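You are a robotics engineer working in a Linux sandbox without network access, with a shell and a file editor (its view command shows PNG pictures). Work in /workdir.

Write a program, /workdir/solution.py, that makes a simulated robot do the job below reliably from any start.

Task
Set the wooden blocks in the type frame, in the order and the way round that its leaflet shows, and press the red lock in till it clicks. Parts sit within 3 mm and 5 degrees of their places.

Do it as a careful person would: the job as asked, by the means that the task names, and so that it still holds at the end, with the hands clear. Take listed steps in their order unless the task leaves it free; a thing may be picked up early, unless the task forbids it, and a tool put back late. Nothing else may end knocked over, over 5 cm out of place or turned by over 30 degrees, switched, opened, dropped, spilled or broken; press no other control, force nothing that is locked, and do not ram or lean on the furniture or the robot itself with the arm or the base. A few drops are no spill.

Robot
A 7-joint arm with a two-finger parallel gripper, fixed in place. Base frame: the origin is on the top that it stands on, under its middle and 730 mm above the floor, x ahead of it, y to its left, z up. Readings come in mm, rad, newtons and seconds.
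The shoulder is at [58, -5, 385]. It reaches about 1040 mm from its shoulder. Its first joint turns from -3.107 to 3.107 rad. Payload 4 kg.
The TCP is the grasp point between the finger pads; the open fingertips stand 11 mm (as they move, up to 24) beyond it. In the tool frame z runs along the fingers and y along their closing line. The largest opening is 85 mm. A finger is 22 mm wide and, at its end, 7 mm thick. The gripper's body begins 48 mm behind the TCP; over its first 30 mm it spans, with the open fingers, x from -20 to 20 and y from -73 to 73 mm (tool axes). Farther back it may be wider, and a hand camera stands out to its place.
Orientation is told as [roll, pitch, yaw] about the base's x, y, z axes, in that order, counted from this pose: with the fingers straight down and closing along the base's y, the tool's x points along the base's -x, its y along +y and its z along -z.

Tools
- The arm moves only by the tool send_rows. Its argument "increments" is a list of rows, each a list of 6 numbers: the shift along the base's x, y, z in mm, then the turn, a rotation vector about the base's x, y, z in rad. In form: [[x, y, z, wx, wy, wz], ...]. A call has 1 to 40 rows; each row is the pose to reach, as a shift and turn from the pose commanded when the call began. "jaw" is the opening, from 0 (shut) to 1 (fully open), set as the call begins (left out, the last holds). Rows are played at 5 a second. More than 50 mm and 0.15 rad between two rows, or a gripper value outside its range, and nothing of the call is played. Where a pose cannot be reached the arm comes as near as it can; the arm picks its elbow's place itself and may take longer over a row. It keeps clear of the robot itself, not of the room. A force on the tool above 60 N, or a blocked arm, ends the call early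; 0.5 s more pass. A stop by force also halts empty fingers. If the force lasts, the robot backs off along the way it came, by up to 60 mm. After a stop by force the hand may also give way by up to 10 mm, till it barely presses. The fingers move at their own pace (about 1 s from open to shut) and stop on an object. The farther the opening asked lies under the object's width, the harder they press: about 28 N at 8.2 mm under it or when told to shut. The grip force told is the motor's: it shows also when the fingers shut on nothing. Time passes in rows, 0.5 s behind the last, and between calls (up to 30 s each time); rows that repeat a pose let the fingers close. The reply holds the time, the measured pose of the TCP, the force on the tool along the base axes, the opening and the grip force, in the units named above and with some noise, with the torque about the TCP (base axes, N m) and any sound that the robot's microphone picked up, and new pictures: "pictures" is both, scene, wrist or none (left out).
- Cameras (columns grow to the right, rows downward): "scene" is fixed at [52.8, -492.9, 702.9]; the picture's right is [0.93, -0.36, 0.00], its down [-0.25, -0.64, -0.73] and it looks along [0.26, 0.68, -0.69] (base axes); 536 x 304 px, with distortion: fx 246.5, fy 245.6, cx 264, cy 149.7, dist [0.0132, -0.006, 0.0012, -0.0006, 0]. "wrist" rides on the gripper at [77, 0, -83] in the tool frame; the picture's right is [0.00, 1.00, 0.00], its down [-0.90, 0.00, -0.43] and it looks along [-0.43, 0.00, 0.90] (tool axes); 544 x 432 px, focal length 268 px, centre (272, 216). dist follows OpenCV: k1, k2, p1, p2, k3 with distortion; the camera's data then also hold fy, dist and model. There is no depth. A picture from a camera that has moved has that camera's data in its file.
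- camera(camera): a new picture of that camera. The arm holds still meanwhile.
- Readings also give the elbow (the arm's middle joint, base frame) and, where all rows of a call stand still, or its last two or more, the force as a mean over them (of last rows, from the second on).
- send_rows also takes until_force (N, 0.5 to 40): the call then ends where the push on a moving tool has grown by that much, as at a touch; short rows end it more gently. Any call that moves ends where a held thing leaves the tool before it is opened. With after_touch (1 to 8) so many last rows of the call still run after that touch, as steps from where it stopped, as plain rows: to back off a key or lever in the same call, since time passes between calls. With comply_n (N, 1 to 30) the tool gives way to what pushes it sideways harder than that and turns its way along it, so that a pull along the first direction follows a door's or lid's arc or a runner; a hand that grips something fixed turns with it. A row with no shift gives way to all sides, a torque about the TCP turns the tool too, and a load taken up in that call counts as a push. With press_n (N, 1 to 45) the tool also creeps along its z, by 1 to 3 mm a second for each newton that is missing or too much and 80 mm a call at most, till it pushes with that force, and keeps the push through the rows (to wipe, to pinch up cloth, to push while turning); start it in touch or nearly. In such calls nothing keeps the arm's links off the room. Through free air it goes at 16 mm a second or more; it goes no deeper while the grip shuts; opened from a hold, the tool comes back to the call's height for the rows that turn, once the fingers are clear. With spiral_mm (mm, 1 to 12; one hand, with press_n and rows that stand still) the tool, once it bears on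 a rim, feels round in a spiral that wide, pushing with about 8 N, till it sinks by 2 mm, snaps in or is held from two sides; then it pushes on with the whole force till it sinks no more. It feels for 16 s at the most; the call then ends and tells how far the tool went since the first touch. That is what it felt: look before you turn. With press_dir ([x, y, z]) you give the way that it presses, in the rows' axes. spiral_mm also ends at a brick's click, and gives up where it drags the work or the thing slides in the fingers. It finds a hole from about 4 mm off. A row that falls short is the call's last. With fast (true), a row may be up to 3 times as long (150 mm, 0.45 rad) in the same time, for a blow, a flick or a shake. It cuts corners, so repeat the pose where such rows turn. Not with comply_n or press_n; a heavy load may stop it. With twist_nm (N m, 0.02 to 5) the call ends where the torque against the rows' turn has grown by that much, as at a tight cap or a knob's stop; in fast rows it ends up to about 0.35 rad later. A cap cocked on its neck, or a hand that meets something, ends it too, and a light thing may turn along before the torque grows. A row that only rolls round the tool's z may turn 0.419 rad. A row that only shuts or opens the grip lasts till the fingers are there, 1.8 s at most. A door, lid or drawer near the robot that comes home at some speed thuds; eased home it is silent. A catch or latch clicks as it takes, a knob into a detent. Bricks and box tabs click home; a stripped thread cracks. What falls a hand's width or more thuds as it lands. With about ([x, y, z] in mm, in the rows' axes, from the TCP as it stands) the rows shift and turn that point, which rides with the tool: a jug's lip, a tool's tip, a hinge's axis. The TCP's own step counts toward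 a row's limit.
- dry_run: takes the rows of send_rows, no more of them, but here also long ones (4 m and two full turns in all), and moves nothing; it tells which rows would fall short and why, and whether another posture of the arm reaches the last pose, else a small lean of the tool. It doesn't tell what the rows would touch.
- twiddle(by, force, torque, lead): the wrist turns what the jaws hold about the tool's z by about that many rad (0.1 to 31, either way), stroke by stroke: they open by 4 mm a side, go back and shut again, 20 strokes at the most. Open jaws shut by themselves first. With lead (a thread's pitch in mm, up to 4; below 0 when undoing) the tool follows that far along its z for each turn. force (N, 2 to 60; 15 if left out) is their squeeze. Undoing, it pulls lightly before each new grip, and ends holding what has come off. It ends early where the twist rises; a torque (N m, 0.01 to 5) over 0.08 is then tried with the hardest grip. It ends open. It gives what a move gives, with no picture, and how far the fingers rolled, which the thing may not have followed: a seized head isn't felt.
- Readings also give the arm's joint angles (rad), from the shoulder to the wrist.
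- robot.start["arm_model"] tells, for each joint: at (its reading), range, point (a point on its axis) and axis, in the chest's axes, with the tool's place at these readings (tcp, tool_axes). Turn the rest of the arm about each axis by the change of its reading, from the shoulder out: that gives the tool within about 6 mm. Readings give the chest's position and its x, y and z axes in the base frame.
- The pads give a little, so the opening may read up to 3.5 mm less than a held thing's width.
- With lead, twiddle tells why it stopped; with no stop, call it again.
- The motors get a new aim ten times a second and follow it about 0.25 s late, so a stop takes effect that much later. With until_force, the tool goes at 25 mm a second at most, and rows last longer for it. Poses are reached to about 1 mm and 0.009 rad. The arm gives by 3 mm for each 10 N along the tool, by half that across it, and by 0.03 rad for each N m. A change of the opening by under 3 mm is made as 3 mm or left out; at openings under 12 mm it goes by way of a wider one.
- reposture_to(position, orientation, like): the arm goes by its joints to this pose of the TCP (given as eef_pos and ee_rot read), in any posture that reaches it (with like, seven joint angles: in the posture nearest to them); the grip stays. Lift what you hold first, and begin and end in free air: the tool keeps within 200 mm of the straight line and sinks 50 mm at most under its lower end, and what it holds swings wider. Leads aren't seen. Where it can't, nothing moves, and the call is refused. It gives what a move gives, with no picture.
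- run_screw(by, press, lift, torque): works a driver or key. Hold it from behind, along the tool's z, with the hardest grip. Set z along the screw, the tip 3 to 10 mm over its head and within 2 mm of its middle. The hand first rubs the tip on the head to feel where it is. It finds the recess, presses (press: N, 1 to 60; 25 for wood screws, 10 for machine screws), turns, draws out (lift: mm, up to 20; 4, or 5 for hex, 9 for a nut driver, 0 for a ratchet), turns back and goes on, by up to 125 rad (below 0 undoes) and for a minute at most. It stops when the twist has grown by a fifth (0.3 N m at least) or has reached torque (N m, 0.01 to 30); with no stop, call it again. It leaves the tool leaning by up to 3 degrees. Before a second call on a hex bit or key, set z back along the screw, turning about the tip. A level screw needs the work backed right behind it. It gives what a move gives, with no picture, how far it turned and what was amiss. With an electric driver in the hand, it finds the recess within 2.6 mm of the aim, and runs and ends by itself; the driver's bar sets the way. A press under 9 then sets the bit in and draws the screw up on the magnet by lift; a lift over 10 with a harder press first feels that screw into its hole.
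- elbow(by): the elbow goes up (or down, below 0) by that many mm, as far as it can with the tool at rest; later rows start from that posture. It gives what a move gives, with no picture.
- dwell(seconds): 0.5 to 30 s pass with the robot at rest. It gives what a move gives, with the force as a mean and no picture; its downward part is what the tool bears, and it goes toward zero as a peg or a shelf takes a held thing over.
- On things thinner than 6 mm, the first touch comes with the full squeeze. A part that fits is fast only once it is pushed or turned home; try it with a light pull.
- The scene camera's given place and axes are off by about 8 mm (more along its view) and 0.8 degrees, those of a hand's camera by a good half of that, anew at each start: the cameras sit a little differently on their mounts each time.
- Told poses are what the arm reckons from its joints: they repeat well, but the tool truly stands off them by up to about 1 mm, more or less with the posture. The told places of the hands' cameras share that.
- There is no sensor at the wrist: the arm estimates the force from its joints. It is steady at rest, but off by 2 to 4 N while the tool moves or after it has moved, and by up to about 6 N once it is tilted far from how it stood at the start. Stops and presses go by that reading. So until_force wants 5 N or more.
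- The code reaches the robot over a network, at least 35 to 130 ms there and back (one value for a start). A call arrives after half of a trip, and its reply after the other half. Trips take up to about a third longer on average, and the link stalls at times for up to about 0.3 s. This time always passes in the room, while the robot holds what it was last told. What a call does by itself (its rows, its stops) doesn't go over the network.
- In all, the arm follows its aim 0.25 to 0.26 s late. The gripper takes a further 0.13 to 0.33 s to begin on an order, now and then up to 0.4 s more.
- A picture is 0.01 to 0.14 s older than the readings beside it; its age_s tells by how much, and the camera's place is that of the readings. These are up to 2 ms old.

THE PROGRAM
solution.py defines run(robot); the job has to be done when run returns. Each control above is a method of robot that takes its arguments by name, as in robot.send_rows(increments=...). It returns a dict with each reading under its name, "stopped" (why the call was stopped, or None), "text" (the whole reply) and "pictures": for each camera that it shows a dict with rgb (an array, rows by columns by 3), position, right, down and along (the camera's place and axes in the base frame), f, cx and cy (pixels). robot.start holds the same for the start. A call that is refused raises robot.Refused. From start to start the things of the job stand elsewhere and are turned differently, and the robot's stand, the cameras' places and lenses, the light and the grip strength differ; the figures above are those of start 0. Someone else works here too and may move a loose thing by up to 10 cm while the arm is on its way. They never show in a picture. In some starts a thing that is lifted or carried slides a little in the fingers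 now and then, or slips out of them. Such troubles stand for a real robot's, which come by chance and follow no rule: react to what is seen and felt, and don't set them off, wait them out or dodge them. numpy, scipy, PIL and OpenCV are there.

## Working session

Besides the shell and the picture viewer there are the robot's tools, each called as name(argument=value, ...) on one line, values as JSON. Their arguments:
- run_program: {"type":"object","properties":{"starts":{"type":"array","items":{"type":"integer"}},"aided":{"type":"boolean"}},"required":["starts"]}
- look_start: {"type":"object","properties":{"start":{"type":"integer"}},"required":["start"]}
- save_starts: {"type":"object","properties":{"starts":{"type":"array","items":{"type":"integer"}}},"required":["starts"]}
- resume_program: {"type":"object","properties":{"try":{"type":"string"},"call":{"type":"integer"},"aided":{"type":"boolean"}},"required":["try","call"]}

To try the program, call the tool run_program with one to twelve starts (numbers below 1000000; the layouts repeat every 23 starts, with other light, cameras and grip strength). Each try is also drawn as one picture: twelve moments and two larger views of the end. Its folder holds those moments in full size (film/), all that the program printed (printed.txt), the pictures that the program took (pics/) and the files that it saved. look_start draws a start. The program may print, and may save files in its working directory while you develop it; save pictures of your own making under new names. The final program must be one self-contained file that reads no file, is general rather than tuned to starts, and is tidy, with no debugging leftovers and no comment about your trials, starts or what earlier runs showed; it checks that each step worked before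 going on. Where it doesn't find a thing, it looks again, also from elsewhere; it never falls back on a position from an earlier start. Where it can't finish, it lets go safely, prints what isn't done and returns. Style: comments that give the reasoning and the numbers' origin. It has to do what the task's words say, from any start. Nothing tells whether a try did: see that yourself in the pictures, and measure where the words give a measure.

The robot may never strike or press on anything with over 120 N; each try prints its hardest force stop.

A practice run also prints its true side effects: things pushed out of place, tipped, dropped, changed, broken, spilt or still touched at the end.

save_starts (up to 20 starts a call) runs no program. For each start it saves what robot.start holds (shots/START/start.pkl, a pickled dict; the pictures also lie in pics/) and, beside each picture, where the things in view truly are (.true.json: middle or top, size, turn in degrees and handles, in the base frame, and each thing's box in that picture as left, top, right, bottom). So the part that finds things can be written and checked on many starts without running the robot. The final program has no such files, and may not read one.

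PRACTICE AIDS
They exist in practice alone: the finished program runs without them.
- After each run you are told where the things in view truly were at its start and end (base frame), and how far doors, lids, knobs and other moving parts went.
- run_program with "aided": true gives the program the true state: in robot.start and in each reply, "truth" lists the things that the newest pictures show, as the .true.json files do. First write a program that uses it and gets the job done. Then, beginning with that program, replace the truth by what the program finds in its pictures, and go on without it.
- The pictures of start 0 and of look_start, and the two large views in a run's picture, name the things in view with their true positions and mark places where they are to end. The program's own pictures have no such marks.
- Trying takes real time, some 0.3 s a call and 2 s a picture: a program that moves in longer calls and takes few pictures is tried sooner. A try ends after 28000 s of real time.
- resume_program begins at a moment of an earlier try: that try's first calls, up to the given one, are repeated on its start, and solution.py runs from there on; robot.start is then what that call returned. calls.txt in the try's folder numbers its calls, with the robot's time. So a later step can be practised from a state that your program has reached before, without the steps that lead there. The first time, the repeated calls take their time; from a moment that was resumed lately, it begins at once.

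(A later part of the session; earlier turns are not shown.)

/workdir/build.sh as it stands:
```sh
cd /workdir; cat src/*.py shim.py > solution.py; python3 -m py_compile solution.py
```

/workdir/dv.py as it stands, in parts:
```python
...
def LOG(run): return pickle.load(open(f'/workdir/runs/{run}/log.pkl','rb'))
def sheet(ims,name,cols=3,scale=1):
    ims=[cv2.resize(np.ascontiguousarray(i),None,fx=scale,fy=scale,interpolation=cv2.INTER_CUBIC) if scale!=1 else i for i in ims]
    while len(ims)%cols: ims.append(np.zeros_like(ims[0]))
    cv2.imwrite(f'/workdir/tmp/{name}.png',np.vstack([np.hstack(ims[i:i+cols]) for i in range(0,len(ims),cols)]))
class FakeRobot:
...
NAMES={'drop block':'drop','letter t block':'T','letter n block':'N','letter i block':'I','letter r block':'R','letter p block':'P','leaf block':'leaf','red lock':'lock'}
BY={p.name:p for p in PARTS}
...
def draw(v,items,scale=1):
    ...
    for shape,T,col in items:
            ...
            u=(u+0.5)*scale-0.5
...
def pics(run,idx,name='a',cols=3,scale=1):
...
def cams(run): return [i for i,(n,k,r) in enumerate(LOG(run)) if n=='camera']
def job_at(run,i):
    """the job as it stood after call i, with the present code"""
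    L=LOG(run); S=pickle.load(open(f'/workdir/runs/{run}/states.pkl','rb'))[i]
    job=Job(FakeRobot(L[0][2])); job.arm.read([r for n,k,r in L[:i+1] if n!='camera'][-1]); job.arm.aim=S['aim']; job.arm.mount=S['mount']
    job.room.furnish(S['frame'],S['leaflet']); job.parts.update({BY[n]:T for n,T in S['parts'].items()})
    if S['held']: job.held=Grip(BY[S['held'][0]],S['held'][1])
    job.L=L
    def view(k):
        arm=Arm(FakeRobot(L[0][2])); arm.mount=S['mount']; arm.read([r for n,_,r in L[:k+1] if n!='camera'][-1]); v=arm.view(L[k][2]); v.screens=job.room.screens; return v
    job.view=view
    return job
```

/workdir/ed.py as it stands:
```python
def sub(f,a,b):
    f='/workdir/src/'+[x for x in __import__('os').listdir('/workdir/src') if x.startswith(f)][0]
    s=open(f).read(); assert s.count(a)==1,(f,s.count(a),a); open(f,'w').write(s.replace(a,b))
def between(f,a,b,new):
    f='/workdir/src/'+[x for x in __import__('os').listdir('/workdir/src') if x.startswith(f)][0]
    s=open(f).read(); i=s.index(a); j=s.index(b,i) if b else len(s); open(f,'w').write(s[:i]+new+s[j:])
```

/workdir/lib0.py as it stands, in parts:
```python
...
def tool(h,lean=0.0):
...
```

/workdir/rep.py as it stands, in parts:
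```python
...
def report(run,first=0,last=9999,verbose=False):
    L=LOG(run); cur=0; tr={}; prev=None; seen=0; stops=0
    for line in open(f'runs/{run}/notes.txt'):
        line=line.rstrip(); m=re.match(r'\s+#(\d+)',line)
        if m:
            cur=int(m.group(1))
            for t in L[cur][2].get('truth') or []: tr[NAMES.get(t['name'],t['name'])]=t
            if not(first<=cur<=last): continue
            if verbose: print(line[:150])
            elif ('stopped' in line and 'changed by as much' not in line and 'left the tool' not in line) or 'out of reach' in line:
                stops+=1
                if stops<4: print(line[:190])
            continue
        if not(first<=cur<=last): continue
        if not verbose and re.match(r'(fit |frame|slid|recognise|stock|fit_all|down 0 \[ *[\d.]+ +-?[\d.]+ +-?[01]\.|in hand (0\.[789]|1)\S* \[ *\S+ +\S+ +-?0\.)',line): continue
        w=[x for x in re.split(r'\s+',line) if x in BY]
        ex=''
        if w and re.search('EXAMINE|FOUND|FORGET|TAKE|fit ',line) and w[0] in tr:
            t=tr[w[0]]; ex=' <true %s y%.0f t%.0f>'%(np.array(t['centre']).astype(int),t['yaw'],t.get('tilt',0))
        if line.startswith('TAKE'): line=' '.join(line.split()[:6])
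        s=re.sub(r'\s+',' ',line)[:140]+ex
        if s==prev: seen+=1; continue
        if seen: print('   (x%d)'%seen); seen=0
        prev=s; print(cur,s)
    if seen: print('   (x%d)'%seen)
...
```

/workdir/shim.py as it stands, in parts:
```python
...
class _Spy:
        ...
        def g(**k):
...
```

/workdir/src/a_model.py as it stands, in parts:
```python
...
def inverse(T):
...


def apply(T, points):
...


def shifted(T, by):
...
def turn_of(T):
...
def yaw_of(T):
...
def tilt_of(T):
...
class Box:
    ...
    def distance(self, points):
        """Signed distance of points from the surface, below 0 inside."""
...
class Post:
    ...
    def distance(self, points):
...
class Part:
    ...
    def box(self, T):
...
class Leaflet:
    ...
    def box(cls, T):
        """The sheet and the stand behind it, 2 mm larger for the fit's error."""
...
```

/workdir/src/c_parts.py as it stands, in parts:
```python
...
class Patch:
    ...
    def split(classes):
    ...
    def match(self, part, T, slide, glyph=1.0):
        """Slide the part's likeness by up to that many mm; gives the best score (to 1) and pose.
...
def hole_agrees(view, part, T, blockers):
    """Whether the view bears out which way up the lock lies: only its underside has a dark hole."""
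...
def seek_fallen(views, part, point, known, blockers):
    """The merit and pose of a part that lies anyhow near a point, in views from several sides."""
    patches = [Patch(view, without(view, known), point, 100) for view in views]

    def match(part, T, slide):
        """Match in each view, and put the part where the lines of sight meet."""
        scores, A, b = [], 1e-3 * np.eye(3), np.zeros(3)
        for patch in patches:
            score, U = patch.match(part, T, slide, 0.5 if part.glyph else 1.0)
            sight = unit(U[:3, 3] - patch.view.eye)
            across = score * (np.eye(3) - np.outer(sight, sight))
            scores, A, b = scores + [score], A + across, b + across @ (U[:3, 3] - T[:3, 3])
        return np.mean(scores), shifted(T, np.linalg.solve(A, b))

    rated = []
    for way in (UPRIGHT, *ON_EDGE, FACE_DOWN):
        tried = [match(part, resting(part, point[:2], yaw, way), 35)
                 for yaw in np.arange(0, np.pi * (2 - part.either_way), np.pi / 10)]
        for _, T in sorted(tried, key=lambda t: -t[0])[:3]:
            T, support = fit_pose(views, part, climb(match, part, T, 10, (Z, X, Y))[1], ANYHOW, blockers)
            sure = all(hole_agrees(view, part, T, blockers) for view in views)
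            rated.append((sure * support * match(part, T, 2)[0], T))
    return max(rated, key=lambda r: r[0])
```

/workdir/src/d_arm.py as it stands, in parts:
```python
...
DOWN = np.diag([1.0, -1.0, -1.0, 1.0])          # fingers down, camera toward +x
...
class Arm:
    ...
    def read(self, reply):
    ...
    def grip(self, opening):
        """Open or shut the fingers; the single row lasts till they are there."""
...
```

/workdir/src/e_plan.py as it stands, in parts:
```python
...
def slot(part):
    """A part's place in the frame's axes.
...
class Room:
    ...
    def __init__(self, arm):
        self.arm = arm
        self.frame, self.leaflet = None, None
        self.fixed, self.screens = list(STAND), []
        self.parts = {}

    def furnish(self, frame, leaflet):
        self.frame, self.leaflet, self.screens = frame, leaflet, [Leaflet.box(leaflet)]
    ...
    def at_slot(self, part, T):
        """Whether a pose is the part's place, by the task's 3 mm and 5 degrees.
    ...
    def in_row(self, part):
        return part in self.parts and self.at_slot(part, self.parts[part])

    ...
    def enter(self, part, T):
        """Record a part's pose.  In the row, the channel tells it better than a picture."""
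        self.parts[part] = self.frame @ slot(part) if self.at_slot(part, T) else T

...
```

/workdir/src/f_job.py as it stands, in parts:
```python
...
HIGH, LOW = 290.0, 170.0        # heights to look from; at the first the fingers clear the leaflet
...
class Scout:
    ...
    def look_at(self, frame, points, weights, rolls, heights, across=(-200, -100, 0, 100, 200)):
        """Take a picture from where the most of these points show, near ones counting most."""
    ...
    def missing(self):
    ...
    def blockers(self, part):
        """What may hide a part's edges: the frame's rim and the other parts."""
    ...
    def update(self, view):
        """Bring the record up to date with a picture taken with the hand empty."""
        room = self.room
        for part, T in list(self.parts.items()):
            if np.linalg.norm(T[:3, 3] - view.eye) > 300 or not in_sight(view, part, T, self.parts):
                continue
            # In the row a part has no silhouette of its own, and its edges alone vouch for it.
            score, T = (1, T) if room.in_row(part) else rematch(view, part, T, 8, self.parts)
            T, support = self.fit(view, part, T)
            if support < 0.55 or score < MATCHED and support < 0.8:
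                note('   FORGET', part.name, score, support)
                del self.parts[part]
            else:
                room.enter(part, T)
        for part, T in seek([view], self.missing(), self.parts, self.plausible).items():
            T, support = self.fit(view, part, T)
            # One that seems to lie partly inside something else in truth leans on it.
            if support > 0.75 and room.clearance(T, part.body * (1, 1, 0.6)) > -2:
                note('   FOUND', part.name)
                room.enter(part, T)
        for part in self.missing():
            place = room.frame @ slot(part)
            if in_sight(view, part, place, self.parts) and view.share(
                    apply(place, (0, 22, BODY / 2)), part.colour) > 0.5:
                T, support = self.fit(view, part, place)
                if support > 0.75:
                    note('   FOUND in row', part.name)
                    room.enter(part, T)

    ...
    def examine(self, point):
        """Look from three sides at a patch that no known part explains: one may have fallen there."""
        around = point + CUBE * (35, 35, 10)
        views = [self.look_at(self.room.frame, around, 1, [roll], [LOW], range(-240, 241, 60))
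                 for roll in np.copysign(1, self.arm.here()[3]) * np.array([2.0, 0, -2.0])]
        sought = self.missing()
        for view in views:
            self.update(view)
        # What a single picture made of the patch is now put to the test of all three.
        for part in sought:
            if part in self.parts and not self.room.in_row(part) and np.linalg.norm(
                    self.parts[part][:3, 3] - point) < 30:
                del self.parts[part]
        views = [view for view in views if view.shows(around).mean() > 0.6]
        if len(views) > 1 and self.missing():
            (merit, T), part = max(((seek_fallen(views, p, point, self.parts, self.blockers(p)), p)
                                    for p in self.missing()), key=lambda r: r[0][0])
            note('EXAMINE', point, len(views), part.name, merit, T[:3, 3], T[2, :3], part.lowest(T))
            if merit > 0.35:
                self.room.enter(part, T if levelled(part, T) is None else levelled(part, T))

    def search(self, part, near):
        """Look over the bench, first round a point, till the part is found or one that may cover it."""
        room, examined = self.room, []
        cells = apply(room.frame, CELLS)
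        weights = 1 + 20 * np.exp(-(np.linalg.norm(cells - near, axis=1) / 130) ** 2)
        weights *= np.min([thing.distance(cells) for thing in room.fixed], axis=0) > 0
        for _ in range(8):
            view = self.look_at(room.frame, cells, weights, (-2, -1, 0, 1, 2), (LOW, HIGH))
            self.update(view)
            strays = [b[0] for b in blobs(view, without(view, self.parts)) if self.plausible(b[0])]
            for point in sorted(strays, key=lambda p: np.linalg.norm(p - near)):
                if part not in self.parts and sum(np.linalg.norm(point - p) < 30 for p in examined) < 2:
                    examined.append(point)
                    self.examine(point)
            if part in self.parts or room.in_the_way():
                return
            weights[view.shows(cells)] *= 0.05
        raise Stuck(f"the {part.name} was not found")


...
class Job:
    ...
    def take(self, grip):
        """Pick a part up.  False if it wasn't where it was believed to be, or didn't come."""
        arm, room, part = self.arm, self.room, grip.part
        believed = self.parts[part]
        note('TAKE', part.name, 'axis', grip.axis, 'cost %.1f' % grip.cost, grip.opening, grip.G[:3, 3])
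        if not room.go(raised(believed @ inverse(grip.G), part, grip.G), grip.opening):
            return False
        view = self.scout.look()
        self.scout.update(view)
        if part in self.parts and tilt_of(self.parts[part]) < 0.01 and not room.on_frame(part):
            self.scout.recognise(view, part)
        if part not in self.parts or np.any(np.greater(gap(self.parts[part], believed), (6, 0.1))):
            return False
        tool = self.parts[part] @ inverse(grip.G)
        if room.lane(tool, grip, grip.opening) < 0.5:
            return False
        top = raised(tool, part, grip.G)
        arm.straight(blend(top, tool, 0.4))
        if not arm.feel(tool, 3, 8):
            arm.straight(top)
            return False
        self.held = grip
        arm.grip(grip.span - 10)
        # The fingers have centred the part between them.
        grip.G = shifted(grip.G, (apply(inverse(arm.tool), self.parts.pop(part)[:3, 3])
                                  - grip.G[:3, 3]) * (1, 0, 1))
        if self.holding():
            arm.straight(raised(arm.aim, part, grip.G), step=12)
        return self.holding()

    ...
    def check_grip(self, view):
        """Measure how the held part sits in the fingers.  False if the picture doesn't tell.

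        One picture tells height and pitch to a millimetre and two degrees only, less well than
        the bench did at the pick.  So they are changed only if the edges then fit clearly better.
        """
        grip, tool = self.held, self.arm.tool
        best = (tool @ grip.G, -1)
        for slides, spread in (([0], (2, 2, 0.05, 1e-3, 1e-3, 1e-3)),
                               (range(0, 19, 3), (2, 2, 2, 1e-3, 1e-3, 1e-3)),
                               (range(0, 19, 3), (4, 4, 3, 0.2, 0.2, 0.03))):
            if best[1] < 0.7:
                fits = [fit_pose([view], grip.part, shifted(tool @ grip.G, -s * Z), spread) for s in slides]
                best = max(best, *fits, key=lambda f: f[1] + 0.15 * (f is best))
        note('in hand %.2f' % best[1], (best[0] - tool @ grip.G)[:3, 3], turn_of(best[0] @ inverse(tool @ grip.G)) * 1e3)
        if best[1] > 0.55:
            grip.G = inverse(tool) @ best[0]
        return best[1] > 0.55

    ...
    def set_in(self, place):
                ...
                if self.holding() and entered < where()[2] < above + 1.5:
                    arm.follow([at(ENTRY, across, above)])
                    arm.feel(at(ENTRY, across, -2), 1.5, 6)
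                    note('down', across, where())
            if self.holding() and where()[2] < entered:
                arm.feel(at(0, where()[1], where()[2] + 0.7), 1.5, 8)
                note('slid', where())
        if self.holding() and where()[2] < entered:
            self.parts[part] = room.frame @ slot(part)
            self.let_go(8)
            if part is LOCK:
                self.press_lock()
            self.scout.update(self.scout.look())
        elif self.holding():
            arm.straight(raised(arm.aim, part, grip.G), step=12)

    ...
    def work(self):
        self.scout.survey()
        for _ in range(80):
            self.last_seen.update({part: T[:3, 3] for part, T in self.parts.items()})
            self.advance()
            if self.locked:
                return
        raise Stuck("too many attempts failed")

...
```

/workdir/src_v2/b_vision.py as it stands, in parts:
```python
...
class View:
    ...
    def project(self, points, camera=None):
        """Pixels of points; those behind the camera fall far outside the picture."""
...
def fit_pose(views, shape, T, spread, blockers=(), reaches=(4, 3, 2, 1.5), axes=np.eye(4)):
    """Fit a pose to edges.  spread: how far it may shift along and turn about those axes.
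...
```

```bash
cd /workdir && export OMP_NUM_THREADS=1 OPENBLAS_NUM_THREADS=1 && python3 rep.py 018_start23 018_start24 018_start25 | grep -v 'TAKE.*cost 0.3' | cut -c1-150; python3 - <<'E'
from dv import *
c=[k for k in cams('018_start25') if k>60]; print(c)
L=LOG('018_start25')
k0=[int(l.split()[0][1:]) for l in open('runs/018_start25/notes.txt').read().split('INJECTED')[-1].split('\n') if l.strip().startswith('#') and 'camera' in l]
pics('018_start25',k0[:6],'a',3,0.8)
E
```

```text
== 018_start23
11 TAKE drop axis 1 cost 7.1 <true [492  72  12] y168 t0>
20 INJECTED DROP drop
20 LOST drop
24  FOUND in row drop <true [258  26  23] y45 t9>
24 TAKE T axis 1 cost 4.0 <true [320 199  12] y-72 t0>
26  FORGET T 0.22 0.13 <true [349 240  12] y-78 t0>
28  FOUND T <true [349 240  12] y-78 t0>
28 TAKE T axis 1 cost 3.9 <true [349 240  12] y-78 t0>
43 TAKE N axis 1 cost 2.7 <true [662 216  12] y-72 t0>
58 TAKE I axis 1 cost 6.9 <true [174 -27  12] y149 t0>
64 SET DOWN I [ 321.86 -109.1 10.5 ] [0. 0. 1.]
69 TAKE I axis 1 cost 1.6 <true [ 321 -109   12] y45 t0>
71 UNWOUND [-0.309, 0.501, -0.002, 2.389, 0.005, 0.251, -1.997]
93 LOST R
97  FOUND R <true [527 203  12] y77 t0>
134 LOST leaf
138  FOUND leaf <true [347  -1  12] y-73 t0>
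146 in hand 0.95 [-0.48 0.52 -5.09] [ 0.06 -0.02 0.03]
164 down [ 0.51 -0.3 1.21]
169 pressed -0.4 snap
== 018_start24
11 TAKE drop axis 1 cost 7.1 <true [390 298  12] y-31 t0>
20 INJECTED DROP drop
20 LOST drop
30 EXAMINE [243.1 27.44 10.5 ] 3 drop 0.78 [254.21 30.95 24.25] [-0.02 0.25 0.97] 7.61 <true [254  30  25] y42 t14>
30 TAKE drop axis 1 cost 15.2 <true [254  30  25] y42 t14>
45 TAKE T axis 1 cost 4.0 <true [460  83  12] y-42 t0>
60 TAKE N axis 1 cost 2.7 <true [462 -28  12] y-131 t0>
68 in hand 0.85 [0.2 0.36 1.52] [0.02 0.03 0.03]
68 SET DOWN N [421.08 46.44 10.5 ] [0. 0. 1.]
73 TAKE N axis 1 cost 2.7 <true [421  46  12] y-135 t0>
88 TAKE I axis 1 cost 10.9 <true [173 -25  12] y20 t0>
94 SET DOWN I [ 321.94 -137.32 10.5 ] [0. 0. 1.]
99 TAKE I axis 1 cost 1.6 <true [ 323 -136   12] y45 t0>
129 TAKE P axis 1 cost 2.7 <true [ 236 -176   12] y-96 t0>
138 INJECTED DROP P
138 LOST P
142  FORGET N 1 0.33 <true [301  67  20] y-135 t0>
148 EXAMINE [279.53 69.11 10.5 ] 3 P 0.74 [291.56 76.77 41.66] [0.01 0. 1. ] 30.92 <true [291  76  43] y58 t0>
148 TAKE P axis 1 cost 1.1 <true [291  76  43] y58 t0>
154 SET DOWN P [279.77 187.98 10.5 ] [0. 0. 1.]
161  FOUND in row N <true [301  67  20] y-135 t0>
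185 INJECTED DROP leaf
185 LOST leaf
189  FORGET R 1 0.31 <true [342 108  20] y45 t0>
189  FORGET P 1 0.49 <true [367 133  20] y45 t0>
195 EXAMINE [354.53 113.01 10.5 ] 3 leaf 0.7 [355.42 124.89 41.83] [-0. 0.02 1. ] 30.84 <true [355 124  43] y34 t0>
195 TAKE leaf axis 1 cost -2.1 <true [355 124  43] y34 t0>
201 SET DOWN leaf [279.77 187.98 10.5 ] [0. 0. 1.]
208  FOUND in row R <true [342 108  20] y45 t0>
208  FOUND in row P <true [367 133  20] y45 t0>
223 TAKE lock axis 1 cost 7.1 <true [285 -60  10] y49 t0>
231 in hand 0.83 [1.11 1.04 3.12] [-0.03 0.01 -0.02]
231 SET DOWN lock [491.96 258.52 10.5 ] [0. 0. 1.]
233 in hand 0.87 [-0.47 1.41 -2.17] [ 0. 0.01 -0.02]
247 down [ 0.42 -0.25 1.4 ]
252 pressed -0.4 snap
== 018_start25
20 INJECTED DROP drop
20 LOST drop
30 EXAMINE [ 242.98 -211.78 10.5 ] 3 drop 0.84 [ 251.08 -210.18 23.59] [0.07 0.21 0.98] 7.27 <true [ 252 -211   25] y18 t12>
30 TAKE drop axis 1 cost 6.6 <true [ 252 -211   25] y18 t12>
60 TAKE N axis 1 cost 1.6 <true [ 241 -295   12] y-161 t0>
69 INJECTED DROP N
69 LOST N
73  FORGET T 1 0.32 <true [ 274 -215   20] y0 t0>
79 EXAMINE [ 288.55 -205.37 10.5 ] 3 N 0.73 [ 278.76 -206.65 40.96] [-0.01 0. 1. ] 30.27 <true [ 279 -207   43] y4 t0>
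79 TAKE N axis 1 cost -2.0 <true [ 279 -207   43] y4 t0>
85 SET DOWN N [ 278.29 -314.47 10.5 ] [0. 0. 1.]
87 in hand 0.95 [-0.33 0.06 -7.48] [-0.03 0.07 -0.04]
92  FOUND in row T <true [ 274 -215   20] y0 t0>
100 in hand 0.92 [ 0.07 0.72 -2.38] [-0. 0.14 0.02]
107 TAKE I axis 1 cost 1.6 <true [ 396 -290   12] y86 t0>
116 INJECTED DROP I
116 LOST I
[62, 73, 75, 77, 79, 81, 87, 92, 94, 100, 107, 109, 120, 122, 124, 126, 128, 130, 132, 134]
```

View /workdir/tmp/a.png

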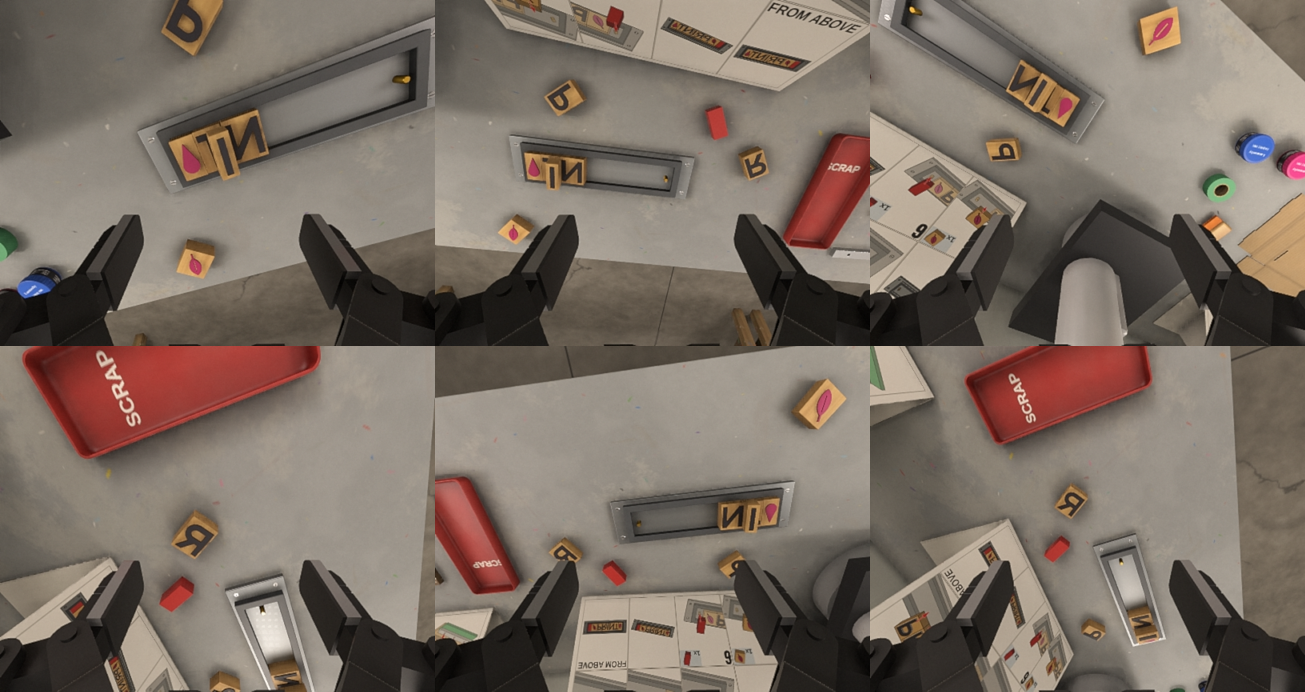

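```bash
cd /workdir && export OMP_NUM_THREADS=1 OPENBLAS_NUM_THREADS=1 && cat > t17.py <<'E'
from t13 import *
ims=[]
for run,k in (('018_start24',68),('018_start24',231),('018_start24',233)):
    j=job_at(run,k-1); v=j.view(k); g=j.held; T=j.arm.tool@g.G
    t=[t for t in j.L[k][2]['truth'] if NAMES.get(t['name'])==g.part.name][0]; print(t['centre'],t['yaw'],t['tilt'],T[:3,3],'lean',tilt_of(j.arm.tool@DOWN))
    for sp in ((2, 2, 0.05, 1e-3, 1e-3, 1e-3),(2, 2, 2, 1e-3, 1e-3, 1e-3),(4, 4, 3, 0.2, 0.2, 0.03)):
        U,s=fit_pose([v],g.part,T,sp); print('  %.2f'%s,(U-T)[:3,3],turn_of(U@inverse(T))*1e3)
    im=draw(v,[(g.part,T,(0,255,0))],4); u=(v.project(T[:3,3])*4).astype(int); ims.append(im[u[1]-220:u[1]+220,u[0]-300:u[0]+300])
j=job_at('018_start25',122); v=j.view(122); im=v.rgb[:,:,::-1].astype(np.uint8).copy()
for y in (-180,-220,-250):
  for u in v.project(apply(j.room.frame,[(x,y,0) for x in range(-400,400,10)])): cv2.circle(im,tuple(u.astype(int).tolist()),1,(0,255,0),-1)
ims.append(cv2.resize(im,(600,440)))
sheet(ims,'a',2)
E
python3 t17.py
```

```text
[304.0, 71.0, 54.0] -135.0 0 [304.43  70.8   52.29] lean 0.11701701470861615
  0.63 [-0.9  -0.32  0.01] [-0.    0.04  0.03]
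  0.85 [0.2  0.36 1.52] [0.02 0.03 0.03]
  0.84 [0.21 0.38 1.6 ] [ 1.37  3.58 -0.09]
[424.0, 190.0, 52.0] -136.0 0 [423.55 189.96  52.31] lean 0.23900820811644188
  0.67 [ 1.   -0.27 -0.  ] [-0.03  0.02 -0.01]
  0.83 [1.11 1.04 3.12] [-0.03  0.01 -0.02]
  0.91 [1.15 1.14 3.45] [-15.62   7.58  -3.25]
[492.0, 259.0, 49.0] 90.0 0 [492.37 257.86  52.64] lean 0.24099999999999913
  0.64 [-0.39  0.84 -0.  ] [ 0.01 -0.   -0.01]
  0.87 [-0.47  1.41 -2.17] [ 0.    0.01 -0.02]
  0.87 [-0.45  1.56 -2.53] [-11.81  15.6    1.33]
```

View /workdir/tmp/a.png

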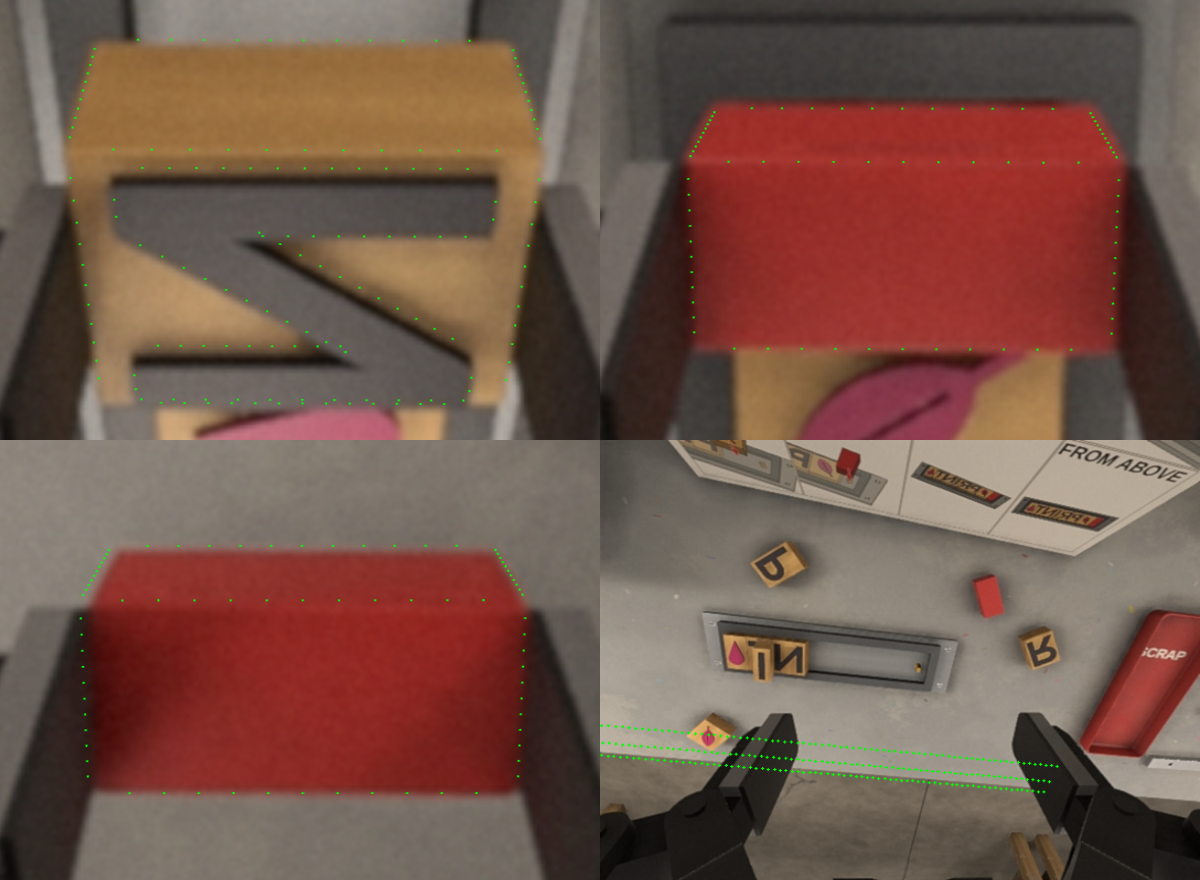

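```bash
cd /workdir && export OMP_NUM_THREADS=1 OPENBLAS_NUM_THREADS=1 && python3 - <<'E'
from ed import *
sub('f','''        if best[1] > 0.55:
            grip.G = inverse(tool) @ best[0]
        return best[1] > 0.55''','''        if best[1] < 0.55:
            return False
        # A part can't climb toward the palm; if it seems to, its distance is misjudged.
        G, eye = inverse(tool) @ best[0], apply(inverse(tool), view.eye)
        climbed = max(0, grip.G[2, 3] - G[2, 3])
        grip.G = shifted(G, (G[:3, 3] - eye) * climbed / (G[2, 3] - eye[2]))
        return True''')
sub('e','''        self.parts = {}

''','''        self.parts = {}                         # the pose of each part whose place is known
        self.seated = set()                     # those that the hand has set in the channel

''')
sub('e','''        return part in self.parts and self.at_slot(part, self.parts[part])''','''        return part in self.seated and part in self.parts and self.at_slot(part, self.parts[part])''')
sub('e','''        self.parts[part] = self.frame @ slot(part) if self.at_slot(part, T) else T''','''        self.parts[part] = self.frame @ slot(part) if part in self.seated and self.at_slot(part, T) else T''')
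sub('f','''        self.held = grip
''','''        self.held = grip
        room.seated.discard(part)
''')
sub('f','''            self.parts[part] = room.frame @ slot(part)
''','''            self.parts[part] = room.frame @ slot(part)
            room.seated.add(part)
''')
sub('f','''        for part in self.missing():
            place = room.frame @ slot(part)
''','''        for part in room.seated.intersection(self.missing()):
            place = room.frame @ slot(part)
''')
sub('f','''        if len(views) > 1 and self.missing():
            (merit, T), part = max(((seek_fallen(views, p, point, self.parts, self.blockers(p)), p)
                                    for p in self.missing()), key=lambda r: r[0][0])''','''        # The row is not blanked out, as the part may lie on top of it.
        loose = {p: T for p, T in self.parts.items() if not self.room.in_row(p)}
        if len(views) > 1 and self.missing():
            (merit, T), part = max(((seek_fallen(views, p, point, loose, self.blockers(p)), p)
                                    for p in self.missing()), key=lambda r: r[0][0])''')
sub('c','''            sure = all(hole_agrees(view, part, T, blockers) for view in views)
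''','''            sure = (all(hole_agrees(view, part, T, blockers) for view in views)
                    and min(box.distance(apply(T, 0.6 * part.body)).min() for box in blockers) > -3)
''')
sub('f','''        for _ in range(8):
            view = self.look_at(room.frame, cells, weights, (-2, -1, 0, 1, 2), (LOW, HIGH))''','''        for look in range(10):
            view = self.look_at(room.frame, cells, weights, (-2, -1, 0, 1, 2), (LOW, HIGH))''')
sub('f','''            for point in sorted(strays''','''            # On top of the row a part makes no patch of its own.
            if look == 3:
                strays += [T[:3, 3] for p, T in self.parts.items() if room.in_row(p)]
            for point in sorted(strays''')
s=open('dv.py').read()
s=s.replace("    if S['held']:","    job.room.seated={p for p,T in job.parts.items() if job.room.at_slot(p,T)}\n    if S['held']:")
open('dv.py','w').write(s)
E
cat > t18.py <<'E'
from dv import *
import re,glob,os
# rerun seek_fallen on every logged examination with the present code
for run in sys.argv[1:]:
    cur=0; L=LOG(run)
    for line in open(f'runs/{run}/notes.txt'):
        m=re.match(r'\s+#(\d+)',line)
        if m: cur=int(m.group(1))
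        if line.startswith('EXAMINE'):
            pt=np.array(line[line.index('[')+1:line.index(']')].split(),float); w=line[line.index(']')+1:].split(); p=BY[w[1]]
            j=job_at(run,cur); j.parts.pop(p,None); cs=[c for c in cams(run) if c<=cur][-3:]
            loose={q:T for q,T in j.parts.items() if not j.room.in_row(q)}
            m,T=seek_fallen([j.view(c) for c in cs],p,pt,loose,j.scout.blockers(p))
            t=[t for c in cs for t in L[c][2]['truth'] if NAMES.get(t['name'])==p.name][-1]
            print(run,cur,p.name,'was',w[2],'now %.2f'%m,T[:3,3]-t['centre'],'tilt %.0f/%d'%(np.degrees(tilt_of(T)),t['tilt']),'yaw %.0f/%d'%(np.degrees(yaw_of(T)),t['yaw']),flush=True)
E
python3 t18.py 018_start24 018_start25 017_start28 017_start32 017_start30 016_start26 016_start28 016_start30 016_start32
python3 - <<'E'
from dv import *
j=job_at('018_start25',124); vs=[j.view(c) for c in (120,122,124)]
loose={q:T for q,T in j.parts.items() if not j.room.in_row(q)}
for q in ('drop','T','N'):
  for p in ('I','P'):
    l={a:b for a,b in loose.items() if a.name!=p}
    m,T=seek_fallen(vs,BY[p],j.parts[BY[q]][:3,3],l,j.scout.blockers(BY[p])); print(q,p,'%.2f'%m,T[:3,3],T[2,:3])
E
```

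```text
018_start24 30 drop was 0.78 now 0.78 [ 0.33  1.09 -0.82] tilt 14/14 yaw 41/42
018_start24 148 P was 0.74 now 0.67 [ 0.57  0.77 -1.32] tilt 1/0 yaw 58/58
018_start24 195 leaf was 0.7 now 0.70 [ 0.42  0.9  -1.18] tilt 1/0 yaw 35/34
018_start25 30 drop was 0.84 now 0.84 [-0.92  0.82 -1.41] tilt 13/12 yaw 18/18
018_start25 79 N was 0.73 now 0.69 [-0.25  0.35 -2.04] tilt 0/0 yaw 5/4
017_start28 47 drop was 0.65 now 0.65 [ 0.87 -1.66  1.35] tilt 89/90 yaw 76/-97
017_start28 151 N was 0.72 now 0.71 [ 0.22  0.45 -0.39] tilt 14/13 yaw 50/50
017_start28 168 N was 0.77 now 0.76 [ 0.25 -0.89  0.3 ] tilt 14/15 yaw 52/53
017_start28 251 R was 0.63 now 0.63 [0.67 0.23 2.3 ] tilt 144/145 yaw 137/-43
017_start28 268 R was 0.64 now 0.64 [ 0.94 -0.2   1.89] tilt 179/180 yaw 131/-49
017_start28 289 R was 0.65 now 0.65 [-0.26  0.69  1.09] tilt 90/90 yaw -136/-135
017_start32 30 drop was 0.85 now 0.85 [-0.47 -0.03 -0.85] tilt 12/13 yaw 158/158
017_start32 47 drop was 0.88 now 0.88 [-1.24 -0.35 -2.18] tilt 11/12 yaw -174/-174
017_start32 132 I was 0.65 now 0.65 [ 0.09 -0.69 -0.01] tilt 87/88 yaw 92/-90
017_start32 207 leaf was 0.83 now 0.82 [-1.11 -0.05 -0.69] tilt 13/13 yaw 174/174
017_start30 110 R was 0.69 now 0.68 [-0.36  1.11 -2.01] tilt 10/12 yaw 20/20
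016_start26 30 drop was 0.84 now 0.84 [-0.53  1.03 -1.74] tilt 17/17 yaw -170/-170
016_start26 68 T was 0.84 now 0.84 [-0.54  1.04 -2.19] tilt 19/19 yaw 167/167
016_start26 102 N was 0.88 now 0.87 [-0.18  1.08 -1.28] tilt 12/12 yaw 16/16
016_start26 217 lock was 0.95 now 0.95 [ 0.07  0.84 -0.14] tilt 168/167 yaw 41/-139
016_start28 48 drop was 0.8 now 0.79 [ 1.2   0.03 -0.98] tilt 11/12 yaw 13/13
016_start28 82 T was 0.81 now 0.80 [ 0.09 -0.11 -0.84] tilt 13/12 yaw 5/5
016_start30 51 T was 0.84 now 0.84 [-0.3   0.25 -0.62] tilt 13/14 yaw 51/50
016_start30 100 I was 0.81 now 0.77 [-1.01  0.02 -0.27] tilt 14/14 yaw 45/-135
016_start32 45 T was 0.82 now 0.79 [-0.56  0.05 -1.07] tilt 12/13 yaw -166/-166
016_start32 137 P was 0.87 now 0.82 [-0.51 -0.96 -1.38] tilt 13/13 yaw -176/-176
drop I 0.15 [ 260.57 -212.15   43.67] [-0.01 -0.13  0.99]
drop P 0.22 [ 273.56 -213.44   42.3 ] [0.03 0.01 1.  ]
T I 0.66 [ 281.96 -217.13   42.8 ] [-0.16  0.04  0.99]
T P 0.21 [ 273.53 -213.54   42.19] [0.03 0.01 1.  ]
N I 0.25 [ 290.21 -212.03   45.39] [-0.98 -0.19 -0.11]
N P 0.00 [ 310.86 -214.55   19.86] [-0.01 -0.02  1.  ]
```

```bash
cd /workdir && sed -i 's/^DROP=.*/DROP=0; TILT=0; SEED=2; LOCKOFF=0; ROW=0/' shim.py && sh build.sh; sed -i 's/for _ in range(80):/for _ in range(30):/' solution.py
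```

```text
(no output)
```

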